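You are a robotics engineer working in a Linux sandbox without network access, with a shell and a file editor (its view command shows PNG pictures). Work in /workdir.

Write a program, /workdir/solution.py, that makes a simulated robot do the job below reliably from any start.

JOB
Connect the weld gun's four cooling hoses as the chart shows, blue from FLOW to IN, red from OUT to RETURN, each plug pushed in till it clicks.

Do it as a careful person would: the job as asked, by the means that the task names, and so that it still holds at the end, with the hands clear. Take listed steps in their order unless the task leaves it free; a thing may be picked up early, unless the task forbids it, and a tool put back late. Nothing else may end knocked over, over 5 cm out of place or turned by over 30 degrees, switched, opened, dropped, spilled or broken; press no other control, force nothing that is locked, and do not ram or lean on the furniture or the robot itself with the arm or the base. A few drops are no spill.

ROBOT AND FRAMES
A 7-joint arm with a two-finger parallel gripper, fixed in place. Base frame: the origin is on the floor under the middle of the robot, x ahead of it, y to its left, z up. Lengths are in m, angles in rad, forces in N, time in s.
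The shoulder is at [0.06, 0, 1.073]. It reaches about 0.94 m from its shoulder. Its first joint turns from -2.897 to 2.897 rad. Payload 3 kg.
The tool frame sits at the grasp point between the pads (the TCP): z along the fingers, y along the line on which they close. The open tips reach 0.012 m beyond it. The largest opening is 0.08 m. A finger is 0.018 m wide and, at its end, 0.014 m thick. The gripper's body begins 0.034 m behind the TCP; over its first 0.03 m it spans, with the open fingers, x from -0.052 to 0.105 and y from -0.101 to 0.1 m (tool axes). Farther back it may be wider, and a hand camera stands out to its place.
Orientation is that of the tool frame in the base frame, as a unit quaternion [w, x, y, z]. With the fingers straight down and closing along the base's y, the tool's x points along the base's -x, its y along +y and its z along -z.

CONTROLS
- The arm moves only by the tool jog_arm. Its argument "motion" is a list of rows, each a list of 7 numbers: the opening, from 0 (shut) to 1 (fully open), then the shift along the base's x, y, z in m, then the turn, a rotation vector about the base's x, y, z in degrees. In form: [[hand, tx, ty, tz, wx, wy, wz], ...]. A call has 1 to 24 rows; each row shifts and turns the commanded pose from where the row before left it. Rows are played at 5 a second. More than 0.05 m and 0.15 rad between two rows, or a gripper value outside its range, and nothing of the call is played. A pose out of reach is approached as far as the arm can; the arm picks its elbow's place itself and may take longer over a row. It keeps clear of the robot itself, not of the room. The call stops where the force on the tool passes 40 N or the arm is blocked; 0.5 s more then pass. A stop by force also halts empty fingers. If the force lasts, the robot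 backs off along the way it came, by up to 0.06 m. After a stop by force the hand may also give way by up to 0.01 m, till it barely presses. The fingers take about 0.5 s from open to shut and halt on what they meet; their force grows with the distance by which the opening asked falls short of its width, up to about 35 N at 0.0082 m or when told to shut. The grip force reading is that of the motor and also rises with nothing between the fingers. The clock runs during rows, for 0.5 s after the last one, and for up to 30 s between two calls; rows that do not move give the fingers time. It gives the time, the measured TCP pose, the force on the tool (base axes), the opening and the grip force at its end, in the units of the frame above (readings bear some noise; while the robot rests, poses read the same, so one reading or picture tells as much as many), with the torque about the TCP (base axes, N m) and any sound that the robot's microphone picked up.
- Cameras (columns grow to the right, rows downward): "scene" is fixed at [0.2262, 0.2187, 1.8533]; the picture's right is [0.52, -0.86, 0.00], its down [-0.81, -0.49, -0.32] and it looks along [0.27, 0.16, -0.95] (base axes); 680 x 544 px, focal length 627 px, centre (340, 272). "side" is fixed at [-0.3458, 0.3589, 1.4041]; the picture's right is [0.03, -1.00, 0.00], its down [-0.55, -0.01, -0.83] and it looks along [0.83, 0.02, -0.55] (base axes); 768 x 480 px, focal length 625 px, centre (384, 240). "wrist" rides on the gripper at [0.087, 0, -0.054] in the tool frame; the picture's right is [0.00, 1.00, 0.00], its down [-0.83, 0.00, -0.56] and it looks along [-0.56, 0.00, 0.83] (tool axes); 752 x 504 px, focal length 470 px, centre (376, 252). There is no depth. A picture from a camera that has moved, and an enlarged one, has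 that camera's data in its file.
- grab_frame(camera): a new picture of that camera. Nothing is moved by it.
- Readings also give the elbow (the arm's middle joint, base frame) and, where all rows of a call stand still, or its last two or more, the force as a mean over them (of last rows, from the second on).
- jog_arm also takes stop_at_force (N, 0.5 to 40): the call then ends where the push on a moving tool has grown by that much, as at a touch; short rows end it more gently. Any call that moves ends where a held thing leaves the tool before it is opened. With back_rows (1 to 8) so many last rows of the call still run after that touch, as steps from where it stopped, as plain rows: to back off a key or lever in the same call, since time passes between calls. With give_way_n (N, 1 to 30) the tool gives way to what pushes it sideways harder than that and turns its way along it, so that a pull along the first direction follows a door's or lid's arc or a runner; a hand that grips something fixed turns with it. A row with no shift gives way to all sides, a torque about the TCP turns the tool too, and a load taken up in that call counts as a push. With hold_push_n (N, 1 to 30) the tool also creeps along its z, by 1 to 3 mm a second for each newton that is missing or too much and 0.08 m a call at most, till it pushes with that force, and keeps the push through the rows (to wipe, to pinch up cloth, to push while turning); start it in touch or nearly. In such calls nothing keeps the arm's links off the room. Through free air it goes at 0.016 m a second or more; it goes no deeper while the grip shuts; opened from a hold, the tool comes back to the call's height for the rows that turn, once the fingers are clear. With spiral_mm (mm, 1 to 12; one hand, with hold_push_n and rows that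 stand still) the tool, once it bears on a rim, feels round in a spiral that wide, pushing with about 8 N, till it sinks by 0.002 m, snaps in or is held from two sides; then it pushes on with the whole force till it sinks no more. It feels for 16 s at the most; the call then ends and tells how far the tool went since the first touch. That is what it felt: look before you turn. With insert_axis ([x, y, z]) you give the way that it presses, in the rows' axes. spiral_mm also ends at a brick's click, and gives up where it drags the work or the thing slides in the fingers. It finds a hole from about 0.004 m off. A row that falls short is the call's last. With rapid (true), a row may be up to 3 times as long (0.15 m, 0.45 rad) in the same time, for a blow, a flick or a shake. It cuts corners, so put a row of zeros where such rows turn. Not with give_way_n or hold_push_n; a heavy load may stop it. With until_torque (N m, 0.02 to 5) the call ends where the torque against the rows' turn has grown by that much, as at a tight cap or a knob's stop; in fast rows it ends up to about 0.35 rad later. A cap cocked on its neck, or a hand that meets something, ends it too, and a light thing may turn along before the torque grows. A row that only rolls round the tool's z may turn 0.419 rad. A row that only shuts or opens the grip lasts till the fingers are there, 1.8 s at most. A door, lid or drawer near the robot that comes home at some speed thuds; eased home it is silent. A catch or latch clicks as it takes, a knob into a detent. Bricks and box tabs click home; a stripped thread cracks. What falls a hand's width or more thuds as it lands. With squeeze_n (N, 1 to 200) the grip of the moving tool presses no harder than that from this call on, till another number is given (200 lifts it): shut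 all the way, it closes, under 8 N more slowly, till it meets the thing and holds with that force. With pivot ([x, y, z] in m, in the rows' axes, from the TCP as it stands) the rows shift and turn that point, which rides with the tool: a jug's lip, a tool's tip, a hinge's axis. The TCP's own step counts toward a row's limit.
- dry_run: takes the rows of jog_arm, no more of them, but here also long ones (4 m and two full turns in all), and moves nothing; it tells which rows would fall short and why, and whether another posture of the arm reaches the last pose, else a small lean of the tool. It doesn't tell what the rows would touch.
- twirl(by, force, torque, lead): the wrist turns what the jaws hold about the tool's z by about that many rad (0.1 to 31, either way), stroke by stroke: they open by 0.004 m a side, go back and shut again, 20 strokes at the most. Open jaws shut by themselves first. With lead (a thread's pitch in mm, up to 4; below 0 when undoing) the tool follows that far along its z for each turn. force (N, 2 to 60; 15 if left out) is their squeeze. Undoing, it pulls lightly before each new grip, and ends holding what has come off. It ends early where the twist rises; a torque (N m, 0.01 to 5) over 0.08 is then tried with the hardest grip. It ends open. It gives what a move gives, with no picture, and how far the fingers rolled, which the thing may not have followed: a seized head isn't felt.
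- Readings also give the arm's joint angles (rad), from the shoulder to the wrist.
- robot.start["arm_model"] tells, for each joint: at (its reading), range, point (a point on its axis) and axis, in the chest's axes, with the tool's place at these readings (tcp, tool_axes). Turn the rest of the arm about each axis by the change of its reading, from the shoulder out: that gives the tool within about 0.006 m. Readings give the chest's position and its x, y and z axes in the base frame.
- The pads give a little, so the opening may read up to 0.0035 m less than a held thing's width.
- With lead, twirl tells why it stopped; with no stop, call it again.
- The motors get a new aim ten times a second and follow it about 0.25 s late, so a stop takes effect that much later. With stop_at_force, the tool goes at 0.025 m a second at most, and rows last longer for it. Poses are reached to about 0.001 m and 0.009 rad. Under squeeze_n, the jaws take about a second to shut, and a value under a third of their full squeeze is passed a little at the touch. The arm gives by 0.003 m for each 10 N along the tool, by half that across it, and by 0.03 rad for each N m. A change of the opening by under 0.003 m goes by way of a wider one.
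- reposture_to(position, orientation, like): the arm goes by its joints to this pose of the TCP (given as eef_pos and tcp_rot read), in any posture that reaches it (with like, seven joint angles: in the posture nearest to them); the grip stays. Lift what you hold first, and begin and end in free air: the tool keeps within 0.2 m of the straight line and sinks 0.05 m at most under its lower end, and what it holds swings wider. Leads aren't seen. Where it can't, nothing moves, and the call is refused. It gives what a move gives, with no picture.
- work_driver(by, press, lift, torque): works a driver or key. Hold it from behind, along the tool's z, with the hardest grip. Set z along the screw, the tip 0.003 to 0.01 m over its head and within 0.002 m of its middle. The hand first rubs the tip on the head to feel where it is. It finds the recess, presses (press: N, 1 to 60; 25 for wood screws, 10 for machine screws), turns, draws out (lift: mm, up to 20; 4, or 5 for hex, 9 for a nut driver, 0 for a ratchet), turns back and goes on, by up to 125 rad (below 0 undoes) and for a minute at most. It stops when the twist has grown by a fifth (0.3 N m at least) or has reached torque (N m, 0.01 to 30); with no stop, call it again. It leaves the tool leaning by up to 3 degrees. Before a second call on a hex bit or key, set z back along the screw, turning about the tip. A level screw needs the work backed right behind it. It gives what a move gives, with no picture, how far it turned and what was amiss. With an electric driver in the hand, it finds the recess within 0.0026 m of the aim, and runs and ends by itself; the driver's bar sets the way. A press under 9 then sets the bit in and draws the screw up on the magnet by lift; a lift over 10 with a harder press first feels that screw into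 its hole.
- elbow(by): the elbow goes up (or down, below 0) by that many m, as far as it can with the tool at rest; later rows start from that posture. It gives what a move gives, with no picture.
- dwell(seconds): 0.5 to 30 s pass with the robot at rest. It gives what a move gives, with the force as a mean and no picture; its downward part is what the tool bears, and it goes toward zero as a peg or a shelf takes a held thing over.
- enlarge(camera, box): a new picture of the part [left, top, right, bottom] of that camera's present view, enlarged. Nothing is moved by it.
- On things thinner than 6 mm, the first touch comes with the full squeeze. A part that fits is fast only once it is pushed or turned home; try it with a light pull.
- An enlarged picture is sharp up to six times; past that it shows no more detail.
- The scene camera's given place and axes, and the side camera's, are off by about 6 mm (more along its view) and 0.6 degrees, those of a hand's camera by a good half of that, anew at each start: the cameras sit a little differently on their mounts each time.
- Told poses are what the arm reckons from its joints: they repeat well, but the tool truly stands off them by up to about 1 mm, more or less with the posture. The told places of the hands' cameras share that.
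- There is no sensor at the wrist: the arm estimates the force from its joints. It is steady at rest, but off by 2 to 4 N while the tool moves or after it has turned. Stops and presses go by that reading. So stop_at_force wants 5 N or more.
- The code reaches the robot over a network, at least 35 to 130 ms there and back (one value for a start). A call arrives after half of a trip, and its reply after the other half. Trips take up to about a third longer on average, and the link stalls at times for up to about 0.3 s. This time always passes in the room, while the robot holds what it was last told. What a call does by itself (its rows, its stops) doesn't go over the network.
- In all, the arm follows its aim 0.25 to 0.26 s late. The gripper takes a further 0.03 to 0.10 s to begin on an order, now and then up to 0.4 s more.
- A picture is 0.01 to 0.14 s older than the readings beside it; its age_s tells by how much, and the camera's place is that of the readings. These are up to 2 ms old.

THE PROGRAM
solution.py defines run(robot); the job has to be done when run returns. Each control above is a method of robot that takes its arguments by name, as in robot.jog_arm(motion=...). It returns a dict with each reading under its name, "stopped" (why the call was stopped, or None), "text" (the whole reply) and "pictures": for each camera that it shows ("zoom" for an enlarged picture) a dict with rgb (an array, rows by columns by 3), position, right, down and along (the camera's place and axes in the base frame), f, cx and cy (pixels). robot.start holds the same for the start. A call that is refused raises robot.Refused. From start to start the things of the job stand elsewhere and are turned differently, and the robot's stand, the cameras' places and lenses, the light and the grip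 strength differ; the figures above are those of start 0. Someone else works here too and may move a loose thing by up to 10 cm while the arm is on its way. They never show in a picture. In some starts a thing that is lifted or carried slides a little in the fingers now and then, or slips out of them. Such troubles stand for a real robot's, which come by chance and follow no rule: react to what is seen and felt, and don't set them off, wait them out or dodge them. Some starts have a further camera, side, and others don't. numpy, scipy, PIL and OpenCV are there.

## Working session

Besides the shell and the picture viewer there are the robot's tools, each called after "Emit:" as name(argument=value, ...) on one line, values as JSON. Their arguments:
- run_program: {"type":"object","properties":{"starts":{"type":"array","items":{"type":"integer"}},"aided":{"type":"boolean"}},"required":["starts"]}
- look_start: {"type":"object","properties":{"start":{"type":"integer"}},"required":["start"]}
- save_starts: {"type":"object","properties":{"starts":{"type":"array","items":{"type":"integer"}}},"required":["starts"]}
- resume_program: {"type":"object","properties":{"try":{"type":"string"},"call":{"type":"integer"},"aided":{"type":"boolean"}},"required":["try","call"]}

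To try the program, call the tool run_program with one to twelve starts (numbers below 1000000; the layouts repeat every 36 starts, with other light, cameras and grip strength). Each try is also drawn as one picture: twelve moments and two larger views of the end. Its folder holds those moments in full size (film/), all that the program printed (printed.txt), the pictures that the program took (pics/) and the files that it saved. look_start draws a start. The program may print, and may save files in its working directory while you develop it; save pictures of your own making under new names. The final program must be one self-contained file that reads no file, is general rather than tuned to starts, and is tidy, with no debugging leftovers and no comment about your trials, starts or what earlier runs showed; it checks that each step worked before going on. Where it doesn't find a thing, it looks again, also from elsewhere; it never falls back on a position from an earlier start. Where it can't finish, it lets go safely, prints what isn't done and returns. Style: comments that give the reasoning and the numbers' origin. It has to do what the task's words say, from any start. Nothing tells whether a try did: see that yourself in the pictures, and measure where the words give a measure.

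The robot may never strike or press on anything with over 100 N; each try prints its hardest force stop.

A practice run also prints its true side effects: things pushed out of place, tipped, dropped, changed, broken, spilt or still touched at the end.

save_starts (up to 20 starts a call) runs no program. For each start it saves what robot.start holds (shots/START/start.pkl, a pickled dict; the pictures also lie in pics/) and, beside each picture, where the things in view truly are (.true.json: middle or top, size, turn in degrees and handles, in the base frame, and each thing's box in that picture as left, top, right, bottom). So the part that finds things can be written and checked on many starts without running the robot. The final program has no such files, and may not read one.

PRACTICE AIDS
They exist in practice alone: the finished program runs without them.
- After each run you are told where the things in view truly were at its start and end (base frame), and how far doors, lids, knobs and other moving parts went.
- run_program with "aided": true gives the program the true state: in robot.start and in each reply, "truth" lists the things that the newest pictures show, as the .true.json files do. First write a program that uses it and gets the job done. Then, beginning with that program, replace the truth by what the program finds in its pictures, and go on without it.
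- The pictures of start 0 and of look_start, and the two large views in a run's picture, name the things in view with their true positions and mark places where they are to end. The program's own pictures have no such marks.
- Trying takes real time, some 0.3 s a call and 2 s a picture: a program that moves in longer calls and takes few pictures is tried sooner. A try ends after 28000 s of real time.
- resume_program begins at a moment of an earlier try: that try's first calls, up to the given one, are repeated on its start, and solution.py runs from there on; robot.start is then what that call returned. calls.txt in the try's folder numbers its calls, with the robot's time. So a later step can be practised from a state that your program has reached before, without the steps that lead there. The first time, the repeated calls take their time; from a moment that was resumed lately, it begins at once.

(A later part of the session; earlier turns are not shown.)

View /workdir/dev/m0.png

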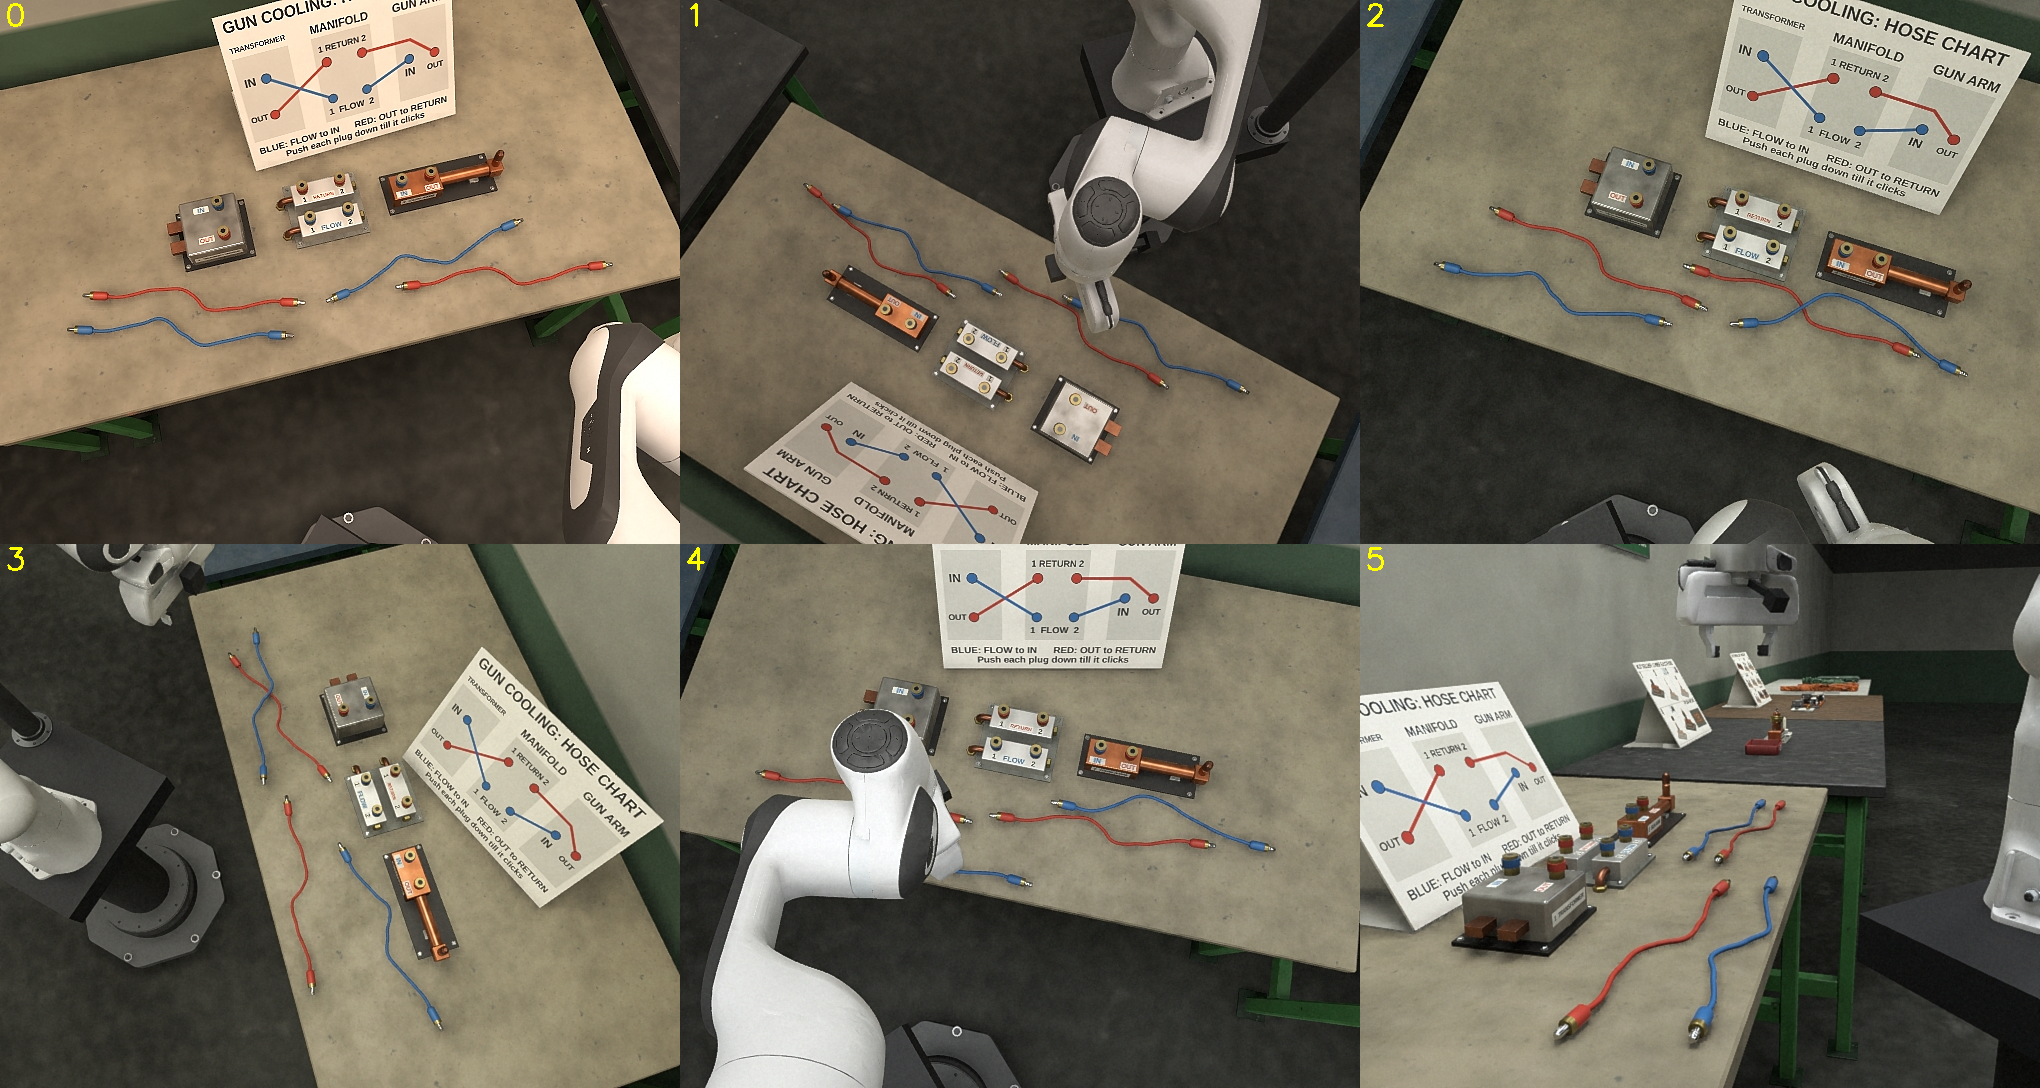

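View /workdir/dev/m1.png

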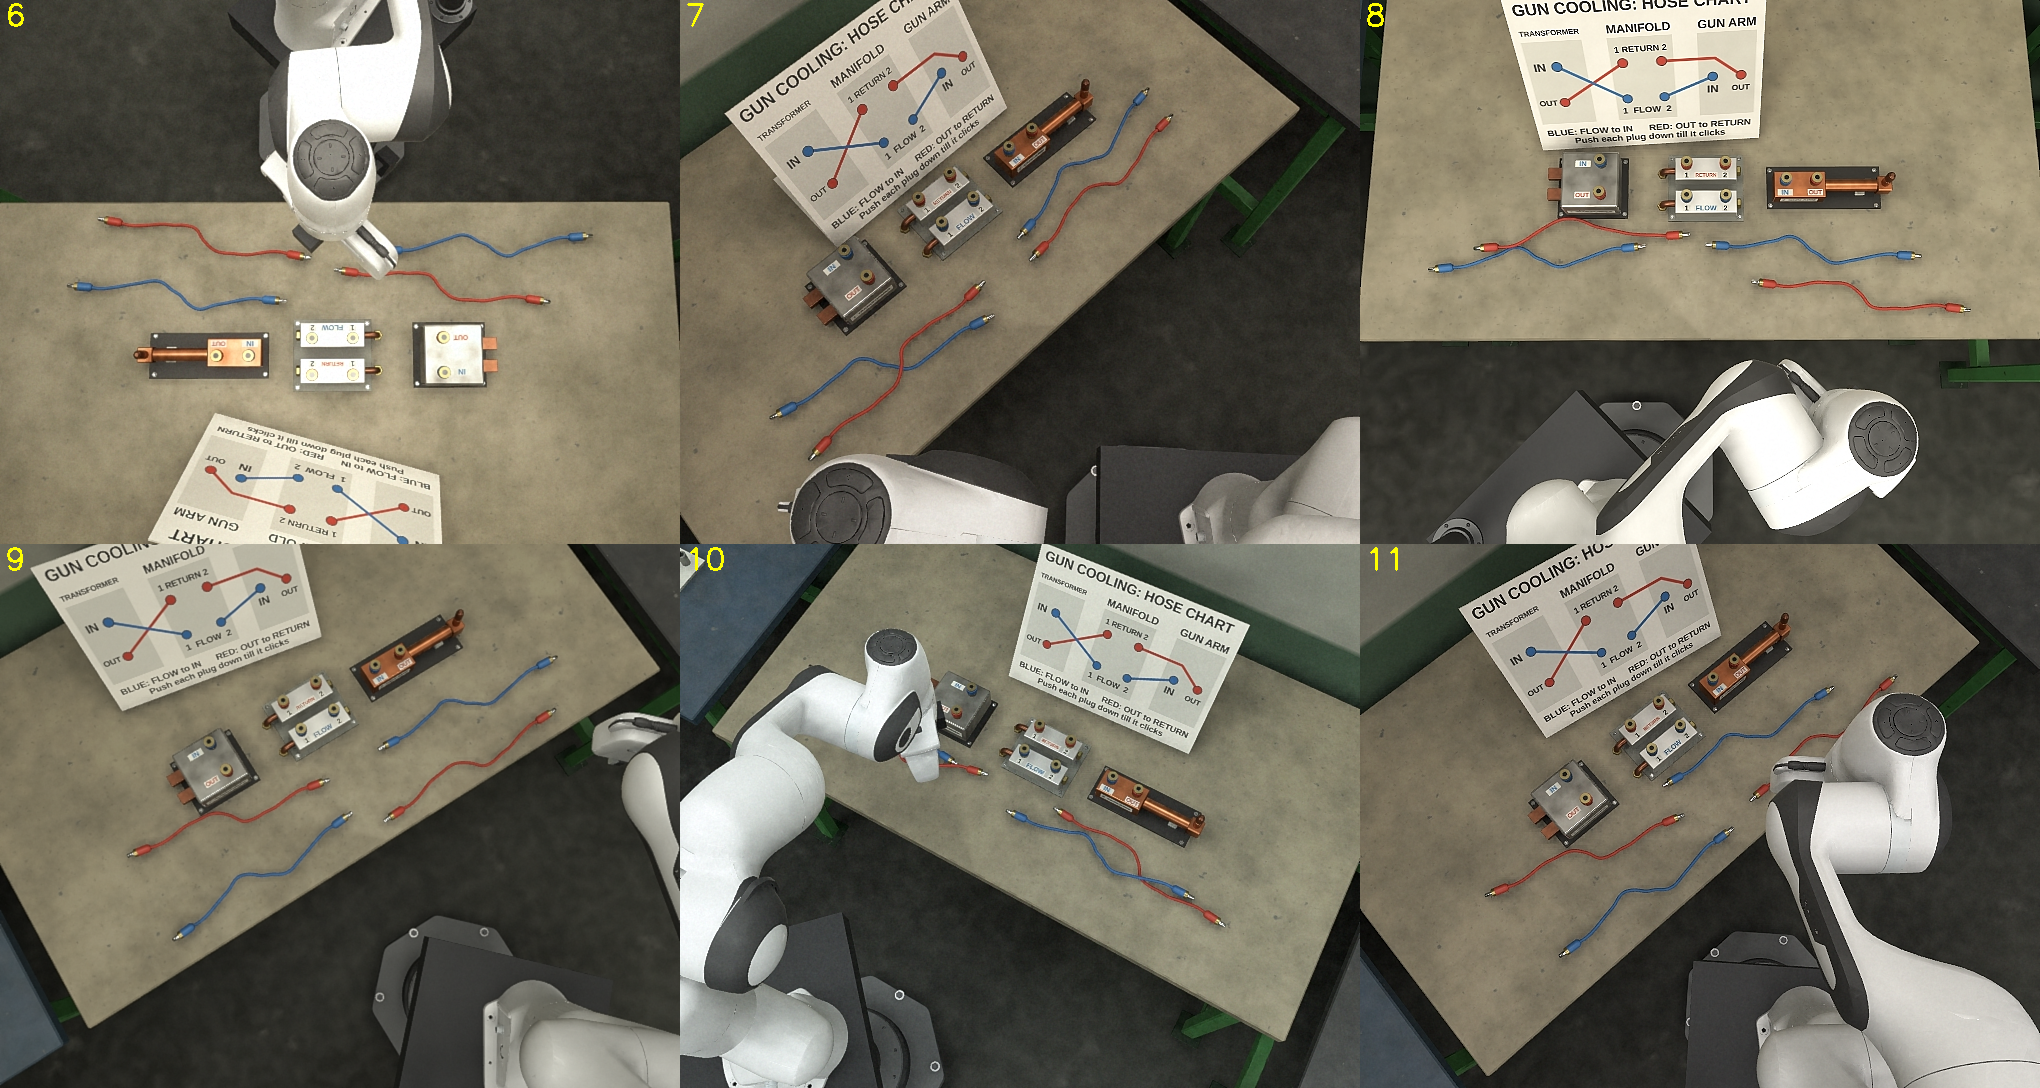

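View /workdir/dev/m2.png

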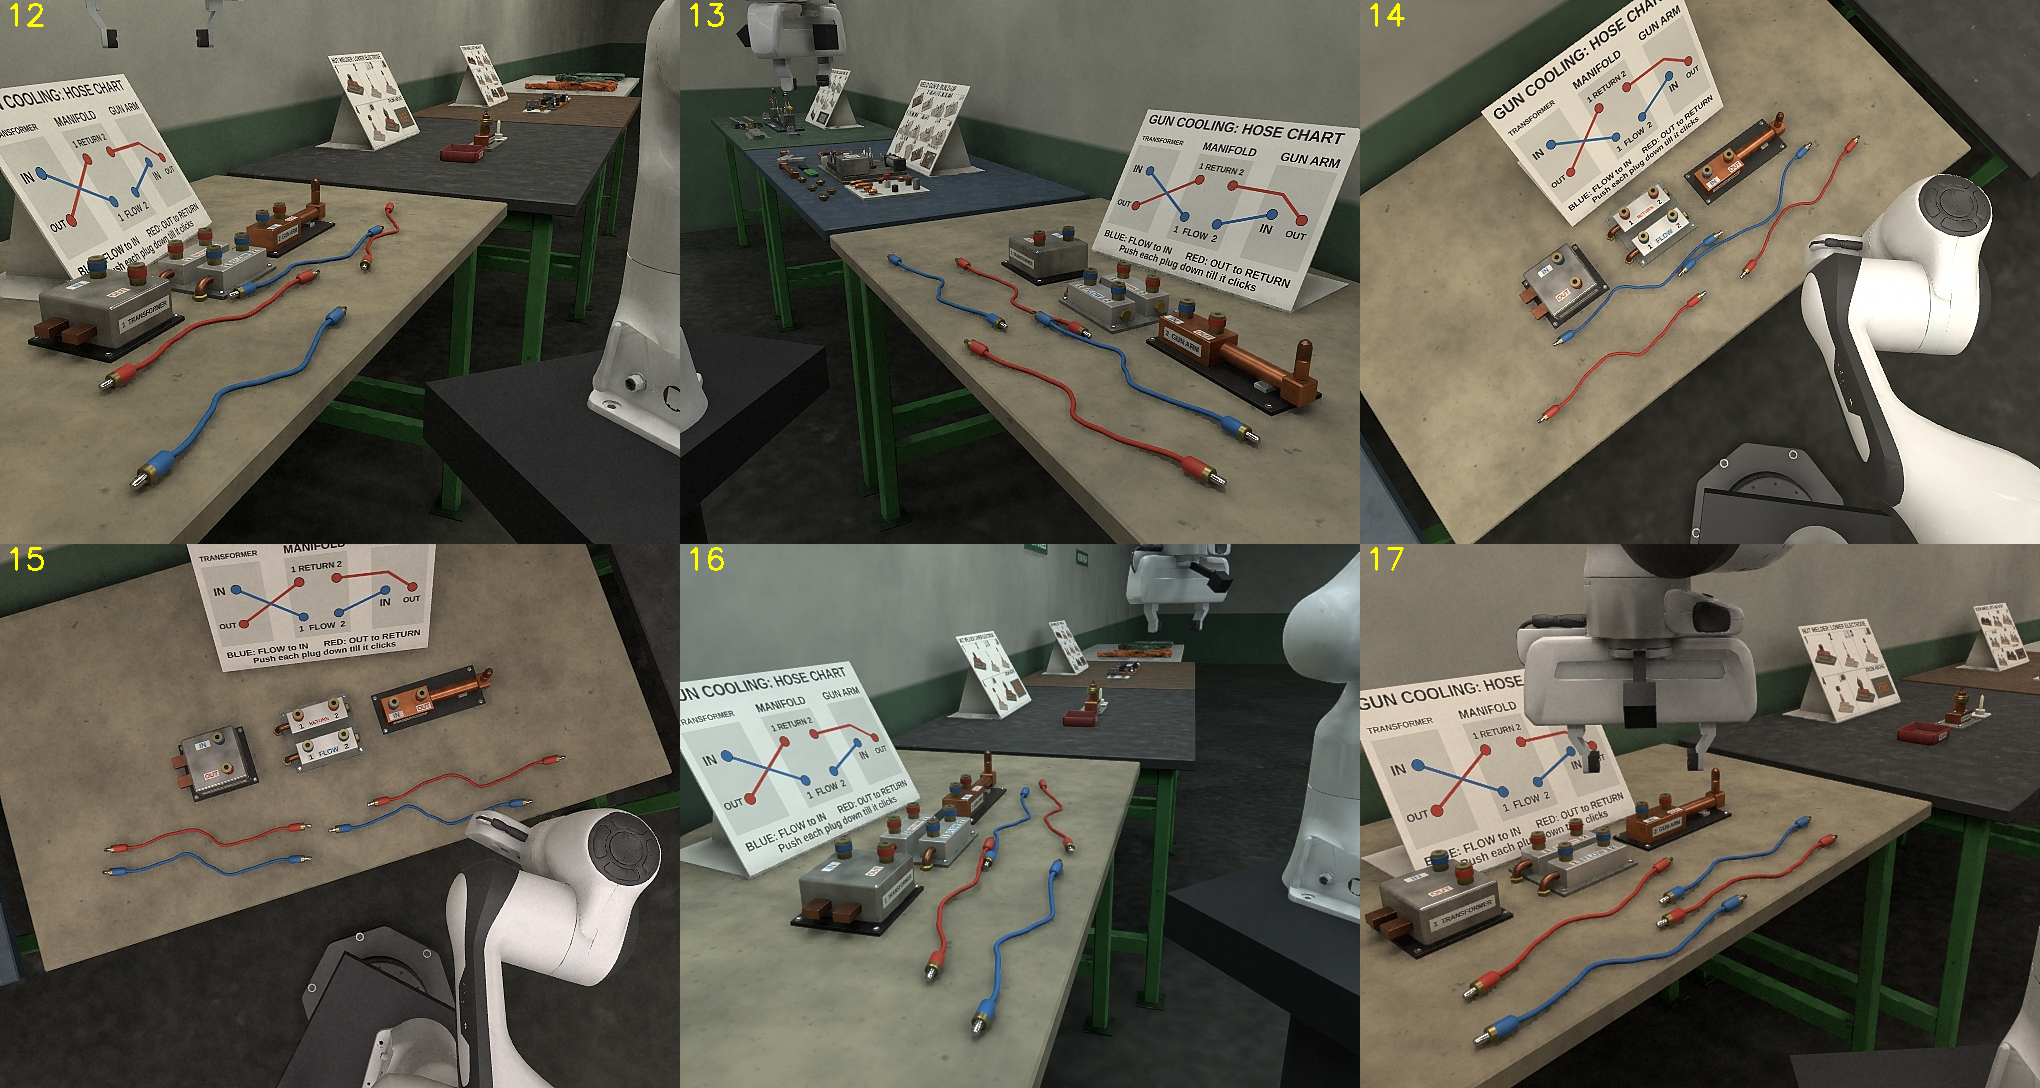

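```bash
cd /workdir; cat > dev/tr.py <<'E'
import json,numpy as np
for s in range(38):
    T={}
    for c in ['scene','side','wrist']:
        for t in json.load(open(f'shots/{s}/pics/000_{c}.true.json'))['things']:
            T[(t['name'],tuple(t['centre']))]=t
    P=[t for t in T.values() if 'plug' in t['name']]
    names=set(k[0] for k in T)-{'red hose','blue hose','red hose plug','blue hose plug'}
    r=[np.hypot(t['centre'][0]-.06,t['centre'][1]) for t in P]
    a=[np.degrees(np.arctan2(t['centre'][1],t['centre'][0]-.06)) for t in P]
    print(s,len(P),names,'r %.2f %.2f az %.0f %.0f'%(min(r),max(r),min(a),max(a)),sorted(set(t['centre'][2] for t in P)),[int(t['yaw']) for t in P],set(t['tilt'] for t in P),set(tuple(t['size']) for t in P))
E
python3 dev/tr.py
```

```text
0 8 set() r 0.54 0.80 az -0 79 [0.748] [-150, -150, -150, -150, -125, -125, -142, -142] {90} {(0.016, 0.016, 0.046)}
1 8 set() r 0.52 0.75 az 4 87 [0.748] [-133, -133, -140, -140, -133, -133, -141, -142] {90} {(0.016, 0.016, 0.046)}
2 8 set() r 0.52 0.73 az 13 88 [0.748] [-130, -130, -141, -141, 67, -142, -119, -138] {90} {(0.016, 0.016, 0.046)}
3 8 set() r 0.43 0.82 az -1 82 [0.748] [-144, 33, -115, -115, -123, -123, -142, -142] {90} {(0.016, 0.016, 0.046)}
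4 8 set() r 0.51 0.80 az 9 81 [0.748] [-139, -139, -135, -135, -135, -135, -130, -130] {90} {(0.016, 0.016, 0.046)}
5 8 set() r 0.35 0.62 az -3 92 [0.748] [-135, -135, -143, -143, -142, -143, -141, -141] {90} {(0.016, 0.016, 0.046)}
6 8 set() r 0.47 0.70 az 2 95 [0.748] [-130, -130, -143, -143, -138, -138, -145, -145] {90} {(0.016, 0.016, 0.046)}
7 8 set() r 0.52 0.78 az 8 84 [0.748] [-145, -149, 53, -131, -125, -125, -129, -129] {90} {(0.016, 0.016, 0.046)}
8 8 set() r 0.49 0.73 az -14 82 [0.748] [-127, -128, 94, -130, -137, -138, -142, -142] {90} {(0.016, 0.016, 0.046)}
9 8 set() r 0.45 0.79 az 8 89 [0.748] [-130, -130, -145, -145, -138, -138, -133, -133] {90} {(0.016, 0.016, 0.046)}
10 8 set() r 0.57 0.79 az 0 78 [0.748] [-141, -141, -123, 56, 48, -152, -140, -138] {90, 87} {(0.016, 0.016, 0.046)}
11 8 set() r 0.39 0.70 az -12 76 [0.748] [-138, -139, -153, -153, -144, -144, -134, -134] {90} {(0.016, 0.016, 0.046)}
12 8 set() r 0.38 0.78 az -4 86 [0.748] [-134, -134, -135, -146, -147, -140, -119, -119] {90} {(0.016, 0.016, 0.046)}
13 8 set() r 0.40 0.66 az 5 87 [0.748] [-128, -128, -131, -131, -129, -130, -123, -123] {90} {(0.016, 0.016, 0.046)}
14 8 set() r 0.54 0.84 az -1 69 [0.748] [-137, -137, -134, -134, -126, -126, -122, -122] {90} {(0.016, 0.016, 0.046)}
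15 8 set() r 0.44 0.71 az 2 87 [0.748] [-148, -148, -145, -145, -143, -143, -138, -138] {90} {(0.016, 0.016, 0.046)}
16 8 set() r 0.38 0.63 az 7 92 [0.748] [-134, -134, -127, -127, -129, -129, -115, -115] {90} {(0.016, 0.016, 0.046)}
17 8 set() r 0.46 0.69 az 5 73 [0.748] [-136, -136, -123, -123, -131, -131, -137, -137] {90} {(0.016, 0.016, 0.046)}
18 8 set() r 0.58 0.81 az 2 70 [0.748] [-133, -133, -135, -135, -140, -140, -149, -149] {90} {(0.016, 0.016, 0.046)}
19 8 set() r 0.46 0.79 az 7 86 [0.748] [-140, -140, -125, -125, -123, -123, -132, -132] {90} {(0.016, 0.016, 0.046)}
20 8 set() r 0.44 0.75 az 3 88 [0.748] [-136, -136, -151, 29, -127, -127, -121, -120] {90} {(0.016, 0.016, 0.046)}
21 8 set() r 0.44 0.74 az -4 83 [0.748] [-138, -138, -138, -140, -136, -136, -128, -128] {90} {(0.016, 0.016, 0.046)}
22 8 set() r 0.51 0.78 az 3 87 [0.748] [-129, 50, -140, -144, -130, -130, -143, -143] {90} {(0.016, 0.016, 0.046)}
23 8 set() r 0.48 0.77 az 1 78 [0.748] [-130, -130, -130, -130, 41, -137, -129, -129] {90} {(0.016, 0.016, 0.046)}
24 8 set() r 0.46 0.75 az -1 85 [0.748] [-121, -121, -142, -144, -132, -133, -131, -131] {90} {(0.016, 0.016, 0.046)}
25 8 set() r 0.44 0.74 az 5 85 [0.748, 0.749] [-145, -145, 105, -121, 67, -124, 60, -131] {90, 91, 92, 86} {(0.016, 0.016, 0.046)}
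26 8 set() r 0.45 0.82 az 0 80 [0.748] [-144, -144, -149, -149, -118, -118, -130, -130] {90} {(0.016, 0.016, 0.046)}
27 8 set() r 0.46 0.80 az 3 79 [0.748] [-143, -144, -142, -142, -141, -141, -142, -142] {90} {(0.016, 0.016, 0.046)}
28 8 set() r 0.46 0.75 az 9 90 [0.748, 0.749] [27, 179, 87, 125, -124, -124, -136, -136] {90, 92, 94, 87} {(0.016, 0.016, 0.046)}
29 8 set() r 0.52 0.85 az -10 80 [0.748] [-114, -113, -143, -143, -134, -134, -139, -139] {90} {(0.016, 0.016, 0.046)}
30 8 set() r 0.46 0.75 az 8 86 [0.748] [-139, -140, -134, -134, -128, -128, -134, -134] {90} {(0.016, 0.016, 0.046)}
31 8 set() r 0.39 0.68 az 7 97 [0.748] [-134, -134, -121, -121, -125, -125, -125, -125] {90} {(0.016, 0.016, 0.046)}
32 8 set() r 0.55 0.78 az 13 87 [0.748] [-138, -138, -130, -130, -128, -128, -139, -139] {90} {(0.016, 0.016, 0.046)}
33 8 set() r 0.49 0.78 az 0 81 [0.748] [-126, -126, 38, -143, -133, -133, -125, -125] {89, 90} {(0.016, 0.016, 0.046)}
34 8 set() r 0.46 0.76 az -1 85 [0.748] [-131, -132, -137, -137, -133, -133, -133, -133] {90} {(0.016, 0.016, 0.046)}
35 8 set() r 0.53 0.82 az 5 77 [0.748] [-135, -135, -137, -137, -123, -124, -121, -121] {90} {(0.016, 0.016, 0.046)}
36 8 set() r 0.54 0.80 az -0 79 [0.748] [-150, -150, -150, -150, -125, -125, -142, -142] {90} {(0.016, 0.016, 0.046)}
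37 8 set() r 0.52 0.75 az 4 87 [0.748] [-133, -133, -140, -140, -133, -133, -141, -142] {90} {(0.016, 0.016, 0.046)}
```

View /workdir/dev/m4.png

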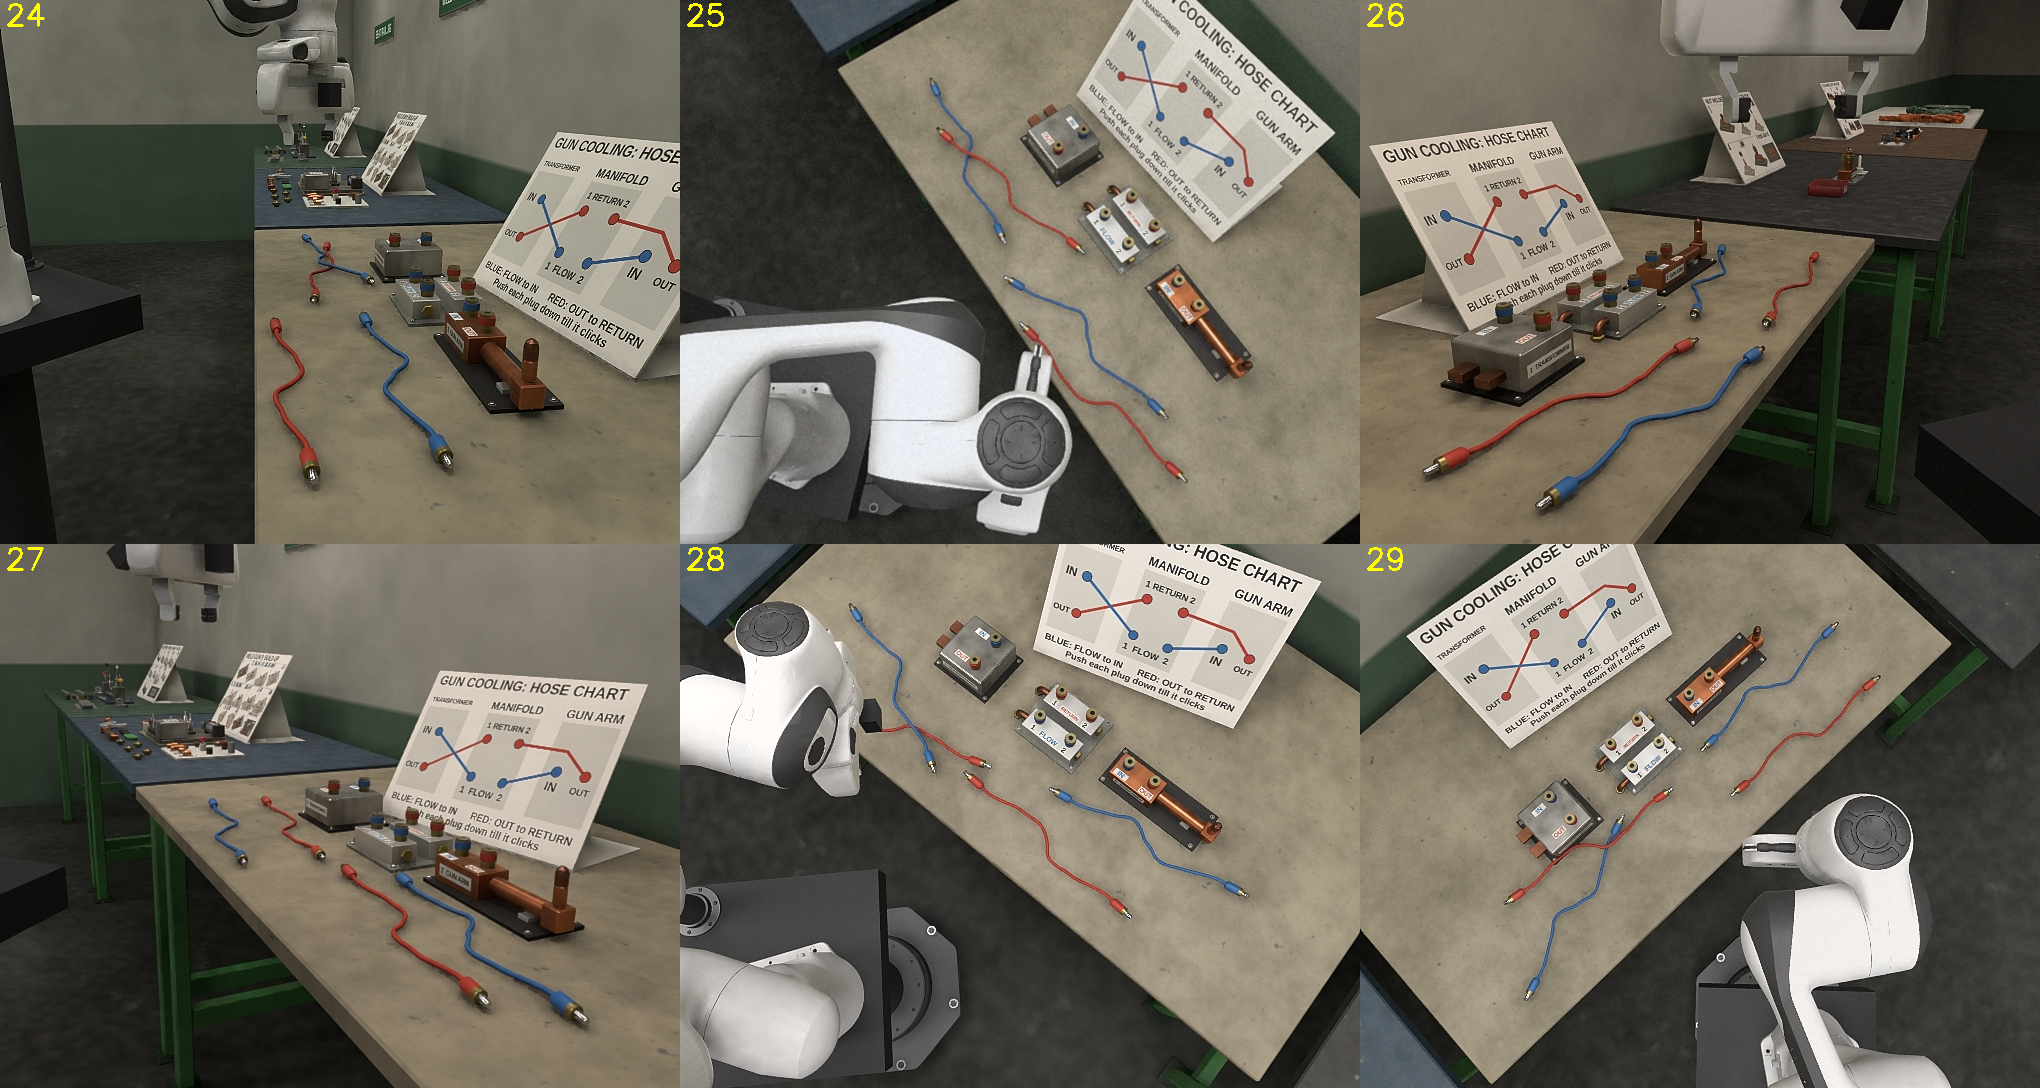

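```bash
cd /workdir; cat > dev/base.py <<'E'
import numpy as np, cv2, pickle, json
from scipy.spatial.transform import Rotation as Rot
UP=np.array([0,0,1.])
def unit(v): v=np.asarray(v,float); return v/np.linalg.norm(v)
def ray(p,u,v): return unit(np.array(p['along'])+np.array(p['right'])*(u-p['cx'])/p['f']+np.array(p['down'])*(v-p['cy'])/p['f'])
def onz(p,u,v,z):
    r=ray(p,u,v);o=np.array(p['position']);return o+r*(z-o[2])/r[2]
def proj(p,X):
    d=np.asarray(X)-np.array(p['position']);z=d@np.array(p['along'])
    return np.stack([p['cx']+p['f']*(d@np.array(p['right']))/z,p['cy']+p['f']*(d@np.array(p['down']))/z],-1)
def frame(x,z):
    z=unit(z);x=unit(x-z*(x@z));return np.stack([x,np.cross(z,x),z],1)
def azv(a): a=np.radians(a);return np.array([np.cos(a),np.sin(a),0])
class Arm:
    def __init__(s,robot):
        s.r=robot;s.last=robot.start;s.hand=min(1,robot.start['width']/0.08)
    @property
    def p(s): return np.array(s.last['eef_pos'])
    @property
    def R(s):
        q=s.last['tcp_rot'];return Rot.from_quat([q[1],q[2],q[3],q[0]]).as_matrix()
    def jog(s,rows,**k):
        s.last=s.r.jog_arm(motion=[[float(x) for x in r] for r in rows],**k);return s.last
    def move(s,p,R=None,step=.045,turn=.14,**k):
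        R=s.R if R is None else R
        d=np.array(p)-s.p;w=Rot.from_matrix(R@s.R.T).as_rotvec()
        n=int(max(1,np.ceil(np.linalg.norm(d)/step),np.ceil(np.linalg.norm(w)/turn)))
        rows=[[s.hand,*(d/n),*np.degrees(w/n)]]*n
        for i in range(0,n,24):
            s.jog(rows[i:i+24],**k)
            if s.last['stopped']: print('STOP',s.last['stopped']);break
        print('move err',np.round((s.p-p)*1000,1),np.round(np.degrees(Rot.from_matrix(R@s.R.T).magnitude()),2),'q',s.last['joint angles'],'F',s.last['force'],'w',s.last['width'],'t',s.last['time'])
    def grip(s,w,**k):
        s.hand=w/.08;s.jog([[s.hand,0,0,0,0,0,0]]*2,**k);print('grip',s.last['width'],s.last['gripper_force'])
    def pic(s,c='wrist'): return s.r.grab_frame(camera=c)['pictures'][c]
    def zoom(s,c,X,r):
        p=s.r.start['pictures'][c] if not hasattr(s,'cams') else s.cams[c];u,v=proj(p,X);h=r*p['f']/np.linalg.norm(X-p['position'])
        H,W=p['rgb'].shape[:2]
        try: return s.r.enlarge(camera=c,box=[int(max(0,u-h)),int(max(0,v-h)),int(min(W,u+h)),int(min(H,v+h))])
        except Exception as e: print('zoom',e)
    def look(s,X,az,elev,dist):
        # camera sits at azimuth az from the target
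        h=azv(az);e=np.radians(elev);al=-(h*np.cos(e)+UP*np.sin(e));up=h*np.sin(e)-UP*np.cos(e)
        x=.827*up-.562*al;z=.562*up+.827*al
        R=frame(x,z);s.move(X-al*dist-R@[.087,0,-.054],R);return s.pic()
E
python3 - <<'E'
import sys;sys.path.insert(0,'dev')
from base import *
p=pickle.load(open('shots/0/start.pkl','rb'))['pictures']['scene']
for u,v in [(218,201),(224,231),(302,185),(340,177),(310,215),(348,208),(402,179),(432,172)]: print(onz(p,u,v,.795))
E
cat dev/base.py > solution.py; cat >> solution.py <<'E'
def run(robot):
    import time
    a=Arm(robot)
    M=np.array([.585,.47,.79])
    t=time.time()
    a.look(M,225,90,.36);print(time.time()-t)
    print(a.last.keys(),a.last['text'],a.last['pictures'].keys())
    a.look(M,225,65,.25)
    r=robot.enlarge(camera='wrist',box=[226,152,526,352]);print(r['text'],{k:(v if k!='rgb' else v.shape) for k,v in r['pictures']['zoom'].items()})
    a.look(M+azv(135)*.15,225,50,.25)
    a.look(M-azv(135)*.15,225,50,.25)
    a.look(M,135,70,.3)
    a.look(M,315,70,.3)
    # pick the inner plug of the left blue hose
    c=np.array([.383,.435,.748]);d=unit(c-[.206,.751,.748])
    g=c-d*.010
    th=np.radians(45)
    R=frame(np.cos(th)*d+np.sin(th)*UP,np.sin(th)*d-np.cos(th)*UP)
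    a.hand=.5
    a.move(g+UP*.15,R);a.pic()
    a.zoom('side',a.p+UP*.03,.15)
    a.move(g+UP*.04,R);a.pic()
    a.move(g,R,stop_at_force=8);a.pic()
    a.zoom('side',a.p+UP*.03,.12)
    a.grip(0);a.pic();print(a.last['text'])
    a.move(g+UP*.14,R);a.pic();a.pic('side')
    R2=frame(-np.cos(th)*UP+np.sin(th)*d,-np.sin(th)*UP-np.cos(th)*d)
    h=azv(225)
    R3=frame(-np.cos(th)*UP+np.sin(th)*h,-np.sin(th)*UP-np.cos(th)*h)
    a.move(g+UP*.14,R2);a.pic();a.pic('side')
    a.move(g+UP*.14,R3);a.pic();a.pic('side');a.pic('scene')
    print(a.last.get('truth'))
E
```

```text
[0.53138832 0.66595474 0.795     ]
[0.48772147 0.62259841 0.795     ]
[0.63922672 0.55037806 0.795     ]
[0.69000407 0.49822954 0.795     ]
[0.59529151 0.50540398 0.795     ]
[0.64330706 0.45288935 0.795     ]
[0.74633436 0.3967112  0.795     ]
[0.78815985 0.35557689 0.795     ]
```

Emit:
run_program(starts=[0], aided=true)

```text
start 0: the program ran to its end; ended at 35 s after 33 calls; force stops 0; side effects: cool blue hose b is still touched; picture: runs/003_start0/film.png
truly, at the start (base frame, m): blue hose middle [0.295, 0.593, 0.744]; blue hose plug middle [0.206, 0.751, 0.748], turned -150.0 degrees; blue hose plug middle [0.383, 0.435, 0.748], turned -150.0 degrees; red hose middle [0.359, 0.609, 0.744]; red hose plug middle [0.271, 0.767, 0.748], turned -150.0 degrees; red hose plug middle [0.446, 0.45, 0.748], turned -150.0 degrees; blue hose middle [0.645, 0.28, 0.744]; blue hose plug middle [0.498, 0.385, 0.748], turned -125.0 degrees; blue hose plug middle [0.791, 0.173, 0.748], turned -125.0 degrees; red hose middle [0.692, 0.141, 0.744]; red hose plug middle [0.582, 0.284, 0.748], turned -142.0 degrees; red hose plug middle [0.8, -0.004, 0.748], turned -142.0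 degrees
truly, at the end (base frame, m): blue hose middle [0.343, 0.561, 0.881]; blue hose plug middle [0.27, 0.655, 0.759], turned 167.0 degrees; blue hose plug middle [0.384, 0.448, 0.878], turned 46.0 degrees; red hose middle [0.359, 0.609, 0.744]; red hose plug middle [0.271, 0.767, 0.748], turned -150.0 degrees; red hose plug middle [0.446, 0.45, 0.748], turned -150.0 degrees; blue hose middle [0.645, 0.28, 0.744]; blue hose plug middle [0.498, 0.385, 0.748], turned -125.0 degrees; blue hose plug middle [0.791, 0.173, 0.748], turned -125.0 degrees; red hose middle [0.692, 0.141, 0.744]; red hose plug middle [0.582, 0.284, 0.748], turned -142.0 degrees; red hose plug middle [0.8, -0.004, 0.748], turned -142.0 degrees
5.0
joint angles: [0.805, 0.834, 0.368, 1.77, -0.916, 1.326, -0.368]
elbow: [0.237, 0.2269, 1.2279]
joints allow a turn about the tool's z of: [3.491, -3.316]
chest position: [0.0, -0.0001, 1.073]
chest axes: [[1.0, 0.0, 0.0], [0.0, 1.0, 0.0], [0.0, 0.0, 1.0]]
move err [ 0.1 -0.4 -0.8] 0.37 q [0.761, 0.564, 0.435, 1.847, -0.801, 1.459, -0.496] F [1.9, -0.3, -4.2] w 0.0149 t 27.2
move err [0.3 0.2 1.1] 0.4 q [-0.412, 0.752, 1.206, 2.382, 0.267, 0.325, -1.695] F [2.8, -3.0, -4.0] w 0.0149 t 30.4
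move err [ 0.4 -0.3  0.5] 0.38 q [-0.574, 1.265, 1.396, 2.477, -2.354, 0.981, 1.477] F [2.5, -1.8, -0.7] w 0.0147 t 34.8
[{'name': 'blue hose', 'centre': [0.342, 0.561, 0.882], 'corners': [[0.384, 0.448, 0.899], [0.385, 0.448, 0.906], [0.28, 0.645, 0.775], [0.28, 0.645, 0.775]], 'top_z': 0.939}, {'name': 'blue hose plug', 'centre': [0.269, 0.655, 0.759], 'size': [0.016, 0.016, 0.046], 'yaw': 167.0, 'tilt': 41, 'foot_top_z': [0.735, 0.784]}, {'name': 'blue hose plug', 'centre': [0.384, 0.448, 0.878], 'size': [0.016, 0.016, 0.046], 'yaw': 46.0, 'tilt': 1, 'foot_top_z': [0.855, 0.901]}, {'name': 'red hose', 'centre': [0.359, 0.609, 0.744], 'corners': [[0.436, 0.468, 0.748], [0.436, 0.468, 0.748], [0.281, 0.748, 0.748], [0.281, 0.748, 0.748]], 'top_z': 0.748}, {'name': 'red hose plug', 'centre': [0.271, 0.767, 0.748], 'size': [0.016, 0.016, 0.046], 'yaw': -150.0, 'tilt': 90, 'foot_top_z': [0.74, 0.756]}, {'name': 'red hose plug', 'centre': [0.446, 0.45, 0.748], 'size': [0.016, 0.016, 0.046], 'yaw': -150.0, 'tilt': 90, 'foot_top_z': [0.74, 0.756]}, {'name': 'blue hose', 'centre': [0.645, 0.28, 0.744], 'corners': [[0.515, 0.373, 0.748], [0.774, 0.186, 0.748], [0.774, 0.186, 0.748], [0.515, 0.373, 0.748]], 'top_z': 0.748}, {'name': 'blue hose plug', 'centre': [0.498, 0.385, 0.748], 'size': [0.016, 0.016, 0.046], 'yaw': -125.0, 'tilt': 90, 'foot_top_z': [0.74, 0.756]}, {'name': 'blue hose plug', 'centre': [0.791, 0.173, 0.748], 'size': [0.016, 0.016, 0.046], 'yaw': -125.0, 'tilt': 90, 'foot_top_z': [0.74, 0.756]}, {'name': 'red hose', 'centre': [0.692, 0.141, 0.744], 'corners': [[0.788, 0.013, 0.748], [0.788, 0.013, 0.748], [0.594, 0.268, 0.748], [0.594, 0.268, 0.748]], 'top_z': 0.748}, {'name': 'red hose plug', 'centre': [0.582, 0.284, 0.748], 'size': [0.016, 0.016, 0.046], 'yaw':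 -142.0, 'tilt': 90, 'foot_top_z': [0.74, 0.756]}, {'name': 'red hose plug', 'centre': [0.8, -0.004, 0.748], 'size': [0.016, 0.016, 0.046], 'yaw': -142.0, 'tilt': 90, 'foot_top_z': [0.74, 0.756]}]
```

```bash
cd /workdir; ls runs/003_start0 runs/003_start0/pics; cut -c1-400 runs/003_start0/printed.txt; cut -c1-200 runs/003_start0/calls.txt
```

```text
runs/003_start0:
calls.txt
film
film.png
pics
printed.txt
solution.py

runs/003_start0/pics:
000_scene.json
000_scene.png
000_side.json
000_side.png
000_wrist.json
000_wrist.png
002_wrist.json
002_wrist.png
005_wrist.json
005_wrist.png
006_zoom.json
006_zoom.png
008_wrist.json
008_wrist.png
010_wrist.json
010_wrist.png
013_wrist.json
013_wrist.png
016_wrist.json
016_wrist.png
018_wrist.json
018_wrist.png
019_zoom.json
019_zoom.png
021_wrist.json
021_wrist.png
024_wrist.json
024_wrist.png
025_zoom.json
025_zoom.png
027_wrist.json
027_wrist.png
029_wrist.json
029_wrist.png
030_side.json
030_side.png
033_wrist.json
033_wrist.png
034_side.json
034_side.png
036_wrist.json
036_wrist.png
037_side.json
037_side.png
038_scene.json
038_scene.png
move err [ -17.7 -100.3   -2.8] 9.89 q [0.581, 1.002, 0.215, 0.524, -0.192, 2.119, 0.042] F [2.8, -1.1, -1.3] w 0.08 t 3.2
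2.964841604232788
dict_keys(['stopped', 'text', 'time', 'eef_pos', 'tcp_rot', 'force', 'moment', 'width', 'gripper_force', 'joint angles', 'elbow', 'out of reach, approached as far as the arm can', "joints allow a turn about the tool's z of", 'chest position', 'chest axes', 'truth', 'pictures']) time: 3.2
eef_pos: [0.5967, 0.3991, 1.0536]
tcp_rot: [-0.226, -0.306, 0.92, -0.092]
force: [2.8, -1.1, -1.3]
moment: [-0.03, 0.39, -0.05]
width: 0.08
gripper_force: 0.1
joint angles: [0.581, 1.002, 0.215, 0.524, -0.192, 2.119, 0.042]
elbow: [0.3087, 0.1849, 1.175]
out of reach, approached as far as the arm can: row 11 (row 11: the arm is stretched; short by 0.015 m and 0.017 rad)
joints allow a turn about the tool's z of: [2.094, -3.665]
chest position: [0.0, -0.0001, 1.073]
chest axes: [[1.0, 0.0001, 0.0], [-0.0001, 1.0, 0.0], [0.0, 0.0, 1.0]] dict_keys([])
move err [-0.5 -0.4  0.3] 0.37 q [0.471, 0.634, 0.335, 1.473, -0.213, 1.237, 0.063] F [2.5, -3.1, -3.6] w 0.08 t 5.0
2.51 times; it has an f, cx and cy of its own {'position': array([0.5107, 0.395 , 1.0181]), 'right': array([-7.059e-01,  7.084e-01,  4.000e-04]), 'down': array([0.6431, 0.6407, 0.4195]), 'along': array([ 0.297 ,  0.2964, -0.9077]), 'f': 1176.8, 'cx': 376.0, 'cy': 252.0, 'age_s': 0.042, 'rgb': (504, 752, 3)}
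move err [ 0.8 -0.5  0.6] 0.5 q [0.597, 0.422, 0.389, 1.916, -0.26, 0.74, 0.351] F [4.0, -2.0, -1.0] w 0.08 t 6.6
move err [-0.3  1.5 -0.4] 0.27 q [0.216, 0.466, 0.304, 1.834, -0.155, 0.77, -0.199] F [3.8, -3.1, -0.4] w 0.08 t 9.5
move err [-0.   0.5 -0.5] 0.37 q [0.574, 0.567, 0.185, 1.466, 0.164, 1.138, 1.442] F [-0.2, -1.5, 0.0] w 0.08 t 12.7
move err [-0.1 -2.3  0.1] 0.88 q [0.372, 0.607, 0.487, 1.459, -0.562, 1.201, -1.335] F [2.3, -2.6, -2.4] w 0.08 t 18.8
move err [ 0.2 -0.3 -0.1] 0.7 q [0.752, 0.545, 0.452, 1.854, -0.813, 1.473, -0.496] F [5.6, -1.6, -2.4] w 0.0399 t 20.6
move err [-0.8  0.6  0.3] 0.36 q [0.791, 0.764, 0.391, 1.799, -0.89, 1.36, -0.394] F [1.7, -2.7, -0.6] w 0.0399 t 22.0
STOP stopped in row 1: the force on the tool changed by as much as was asked; the commanded pose now lies on the row's line, as far along as the tool got
move err [-0.4  0.1  7.1] 0.42 q [0.805, 0.834, 0.368, 1.77, -0.916, 1.326, -0.368] F [0.5, 0.5, -0.2] w 0.0399 t 24.5
grip 0.0149 35.0
time: 25.8
eef_pos: [0.3778, 0.4438, 0.7552]
tcp_rot: [0.194, 0.799, -0.465, 0.328]
force: [1.6, 0.8, -0.8]
mean force: [1.33, 0.92, -0.88]
moment: [-0.24, -0.01, -0.21]
width: 0.0149
gripper_force: 35.0
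joint angles: [0.805, 0.834, 0.368, 1.77, -0.916, 1.326, -0.368]
elbow: [0.237, 0.2269, 1.2279]
joints allow a turn about the tool's z of: [3.491, -3.316]
chest position: [0.0, -0.0001, 1.073]
chest axes: [[1.0, 0.0, 0.0], [0.0, 1.0, 0.0], [0.0, 0.0, 1.0]]
move err [ 0.1 -0.4 -0.8] 0.37 q [0.761, 0.564, 0.435, 1.847, -0.801, 1.459, -0.496] F [1.9, -0.3, -4.2] w 0.0149 t 27.2
move err [0.3 0.2 1.1] 0.4 q [-0.412, 0.752, 1.206, 2.382, 0.267, 0.325, -1.695] F [2.8, -3.0, -4.0] w 0.0149 t 30.4
move err [ 0.4 -0.3  0.5] 0.38 q [-0.574, 1.265, 1.396, 2.477, -2.354, 0.981, 1.477] F [2.5, -1.8, -0.7] w 0.0147 t 34.8
[{'name': 'blue hose', 'centre': [0.342, 0.561, 0.882], 'corners': [[0.384, 0.448, 0.899], [0.385, 0.448, 0.906], [0.28, 0.645, 0.775], [0.28, 0.645, 0.775]], 'top_z': 0.939}, {'name': 'blue hose plug', 'centre': [0.269, 0.655, 0.759], 'size': [0.016, 0.016, 0.046], 'yaw': 167.0, 'tilt': 41, 'foot_top_z': [0.735, 0.784]}, {'name': 'blue hose plug', 'centre': [0.384, 0.448, 0.878], 'size': [0.016, 
1 3.2 s jog_arm
2 3.3 s grab_frame
3 5.0 s jog_arm
4 5.1 s grab_frame
5 5.2 s enlarge
6 6.6 s jog_arm
7 6.7 s grab_frame
8 9.5 s jog_arm
9 9.6 s grab_frame
10 12.7 s jog_arm
11 12.8 s grab_frame
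12 18.8 s jog_arm
13 18.8 s grab_frame
14 20.6 s jog_arm
15 20.7 s grab_frame
16 20.8 s enlarge
17 22.0 s jog_arm
18 22.1 s grab_frame
19 24.5 s jog_arm
20 24.5 s grab_frame
21 24.6 s enlarge
22 25.8 s jog_arm
23 25.9 s grab_frame
24 27.2 s jog_arm
25 27.3 s grab_frame
26 27.4 s grab_frame
27 30.4 s jog_arm
28 30.5 s grab_frame
29 30.5 s grab_frame
30 34.8 s jog_arm
31 34.9 s grab_frame
32 35.0 s grab_frame
33 35.0 s grab_frame
```

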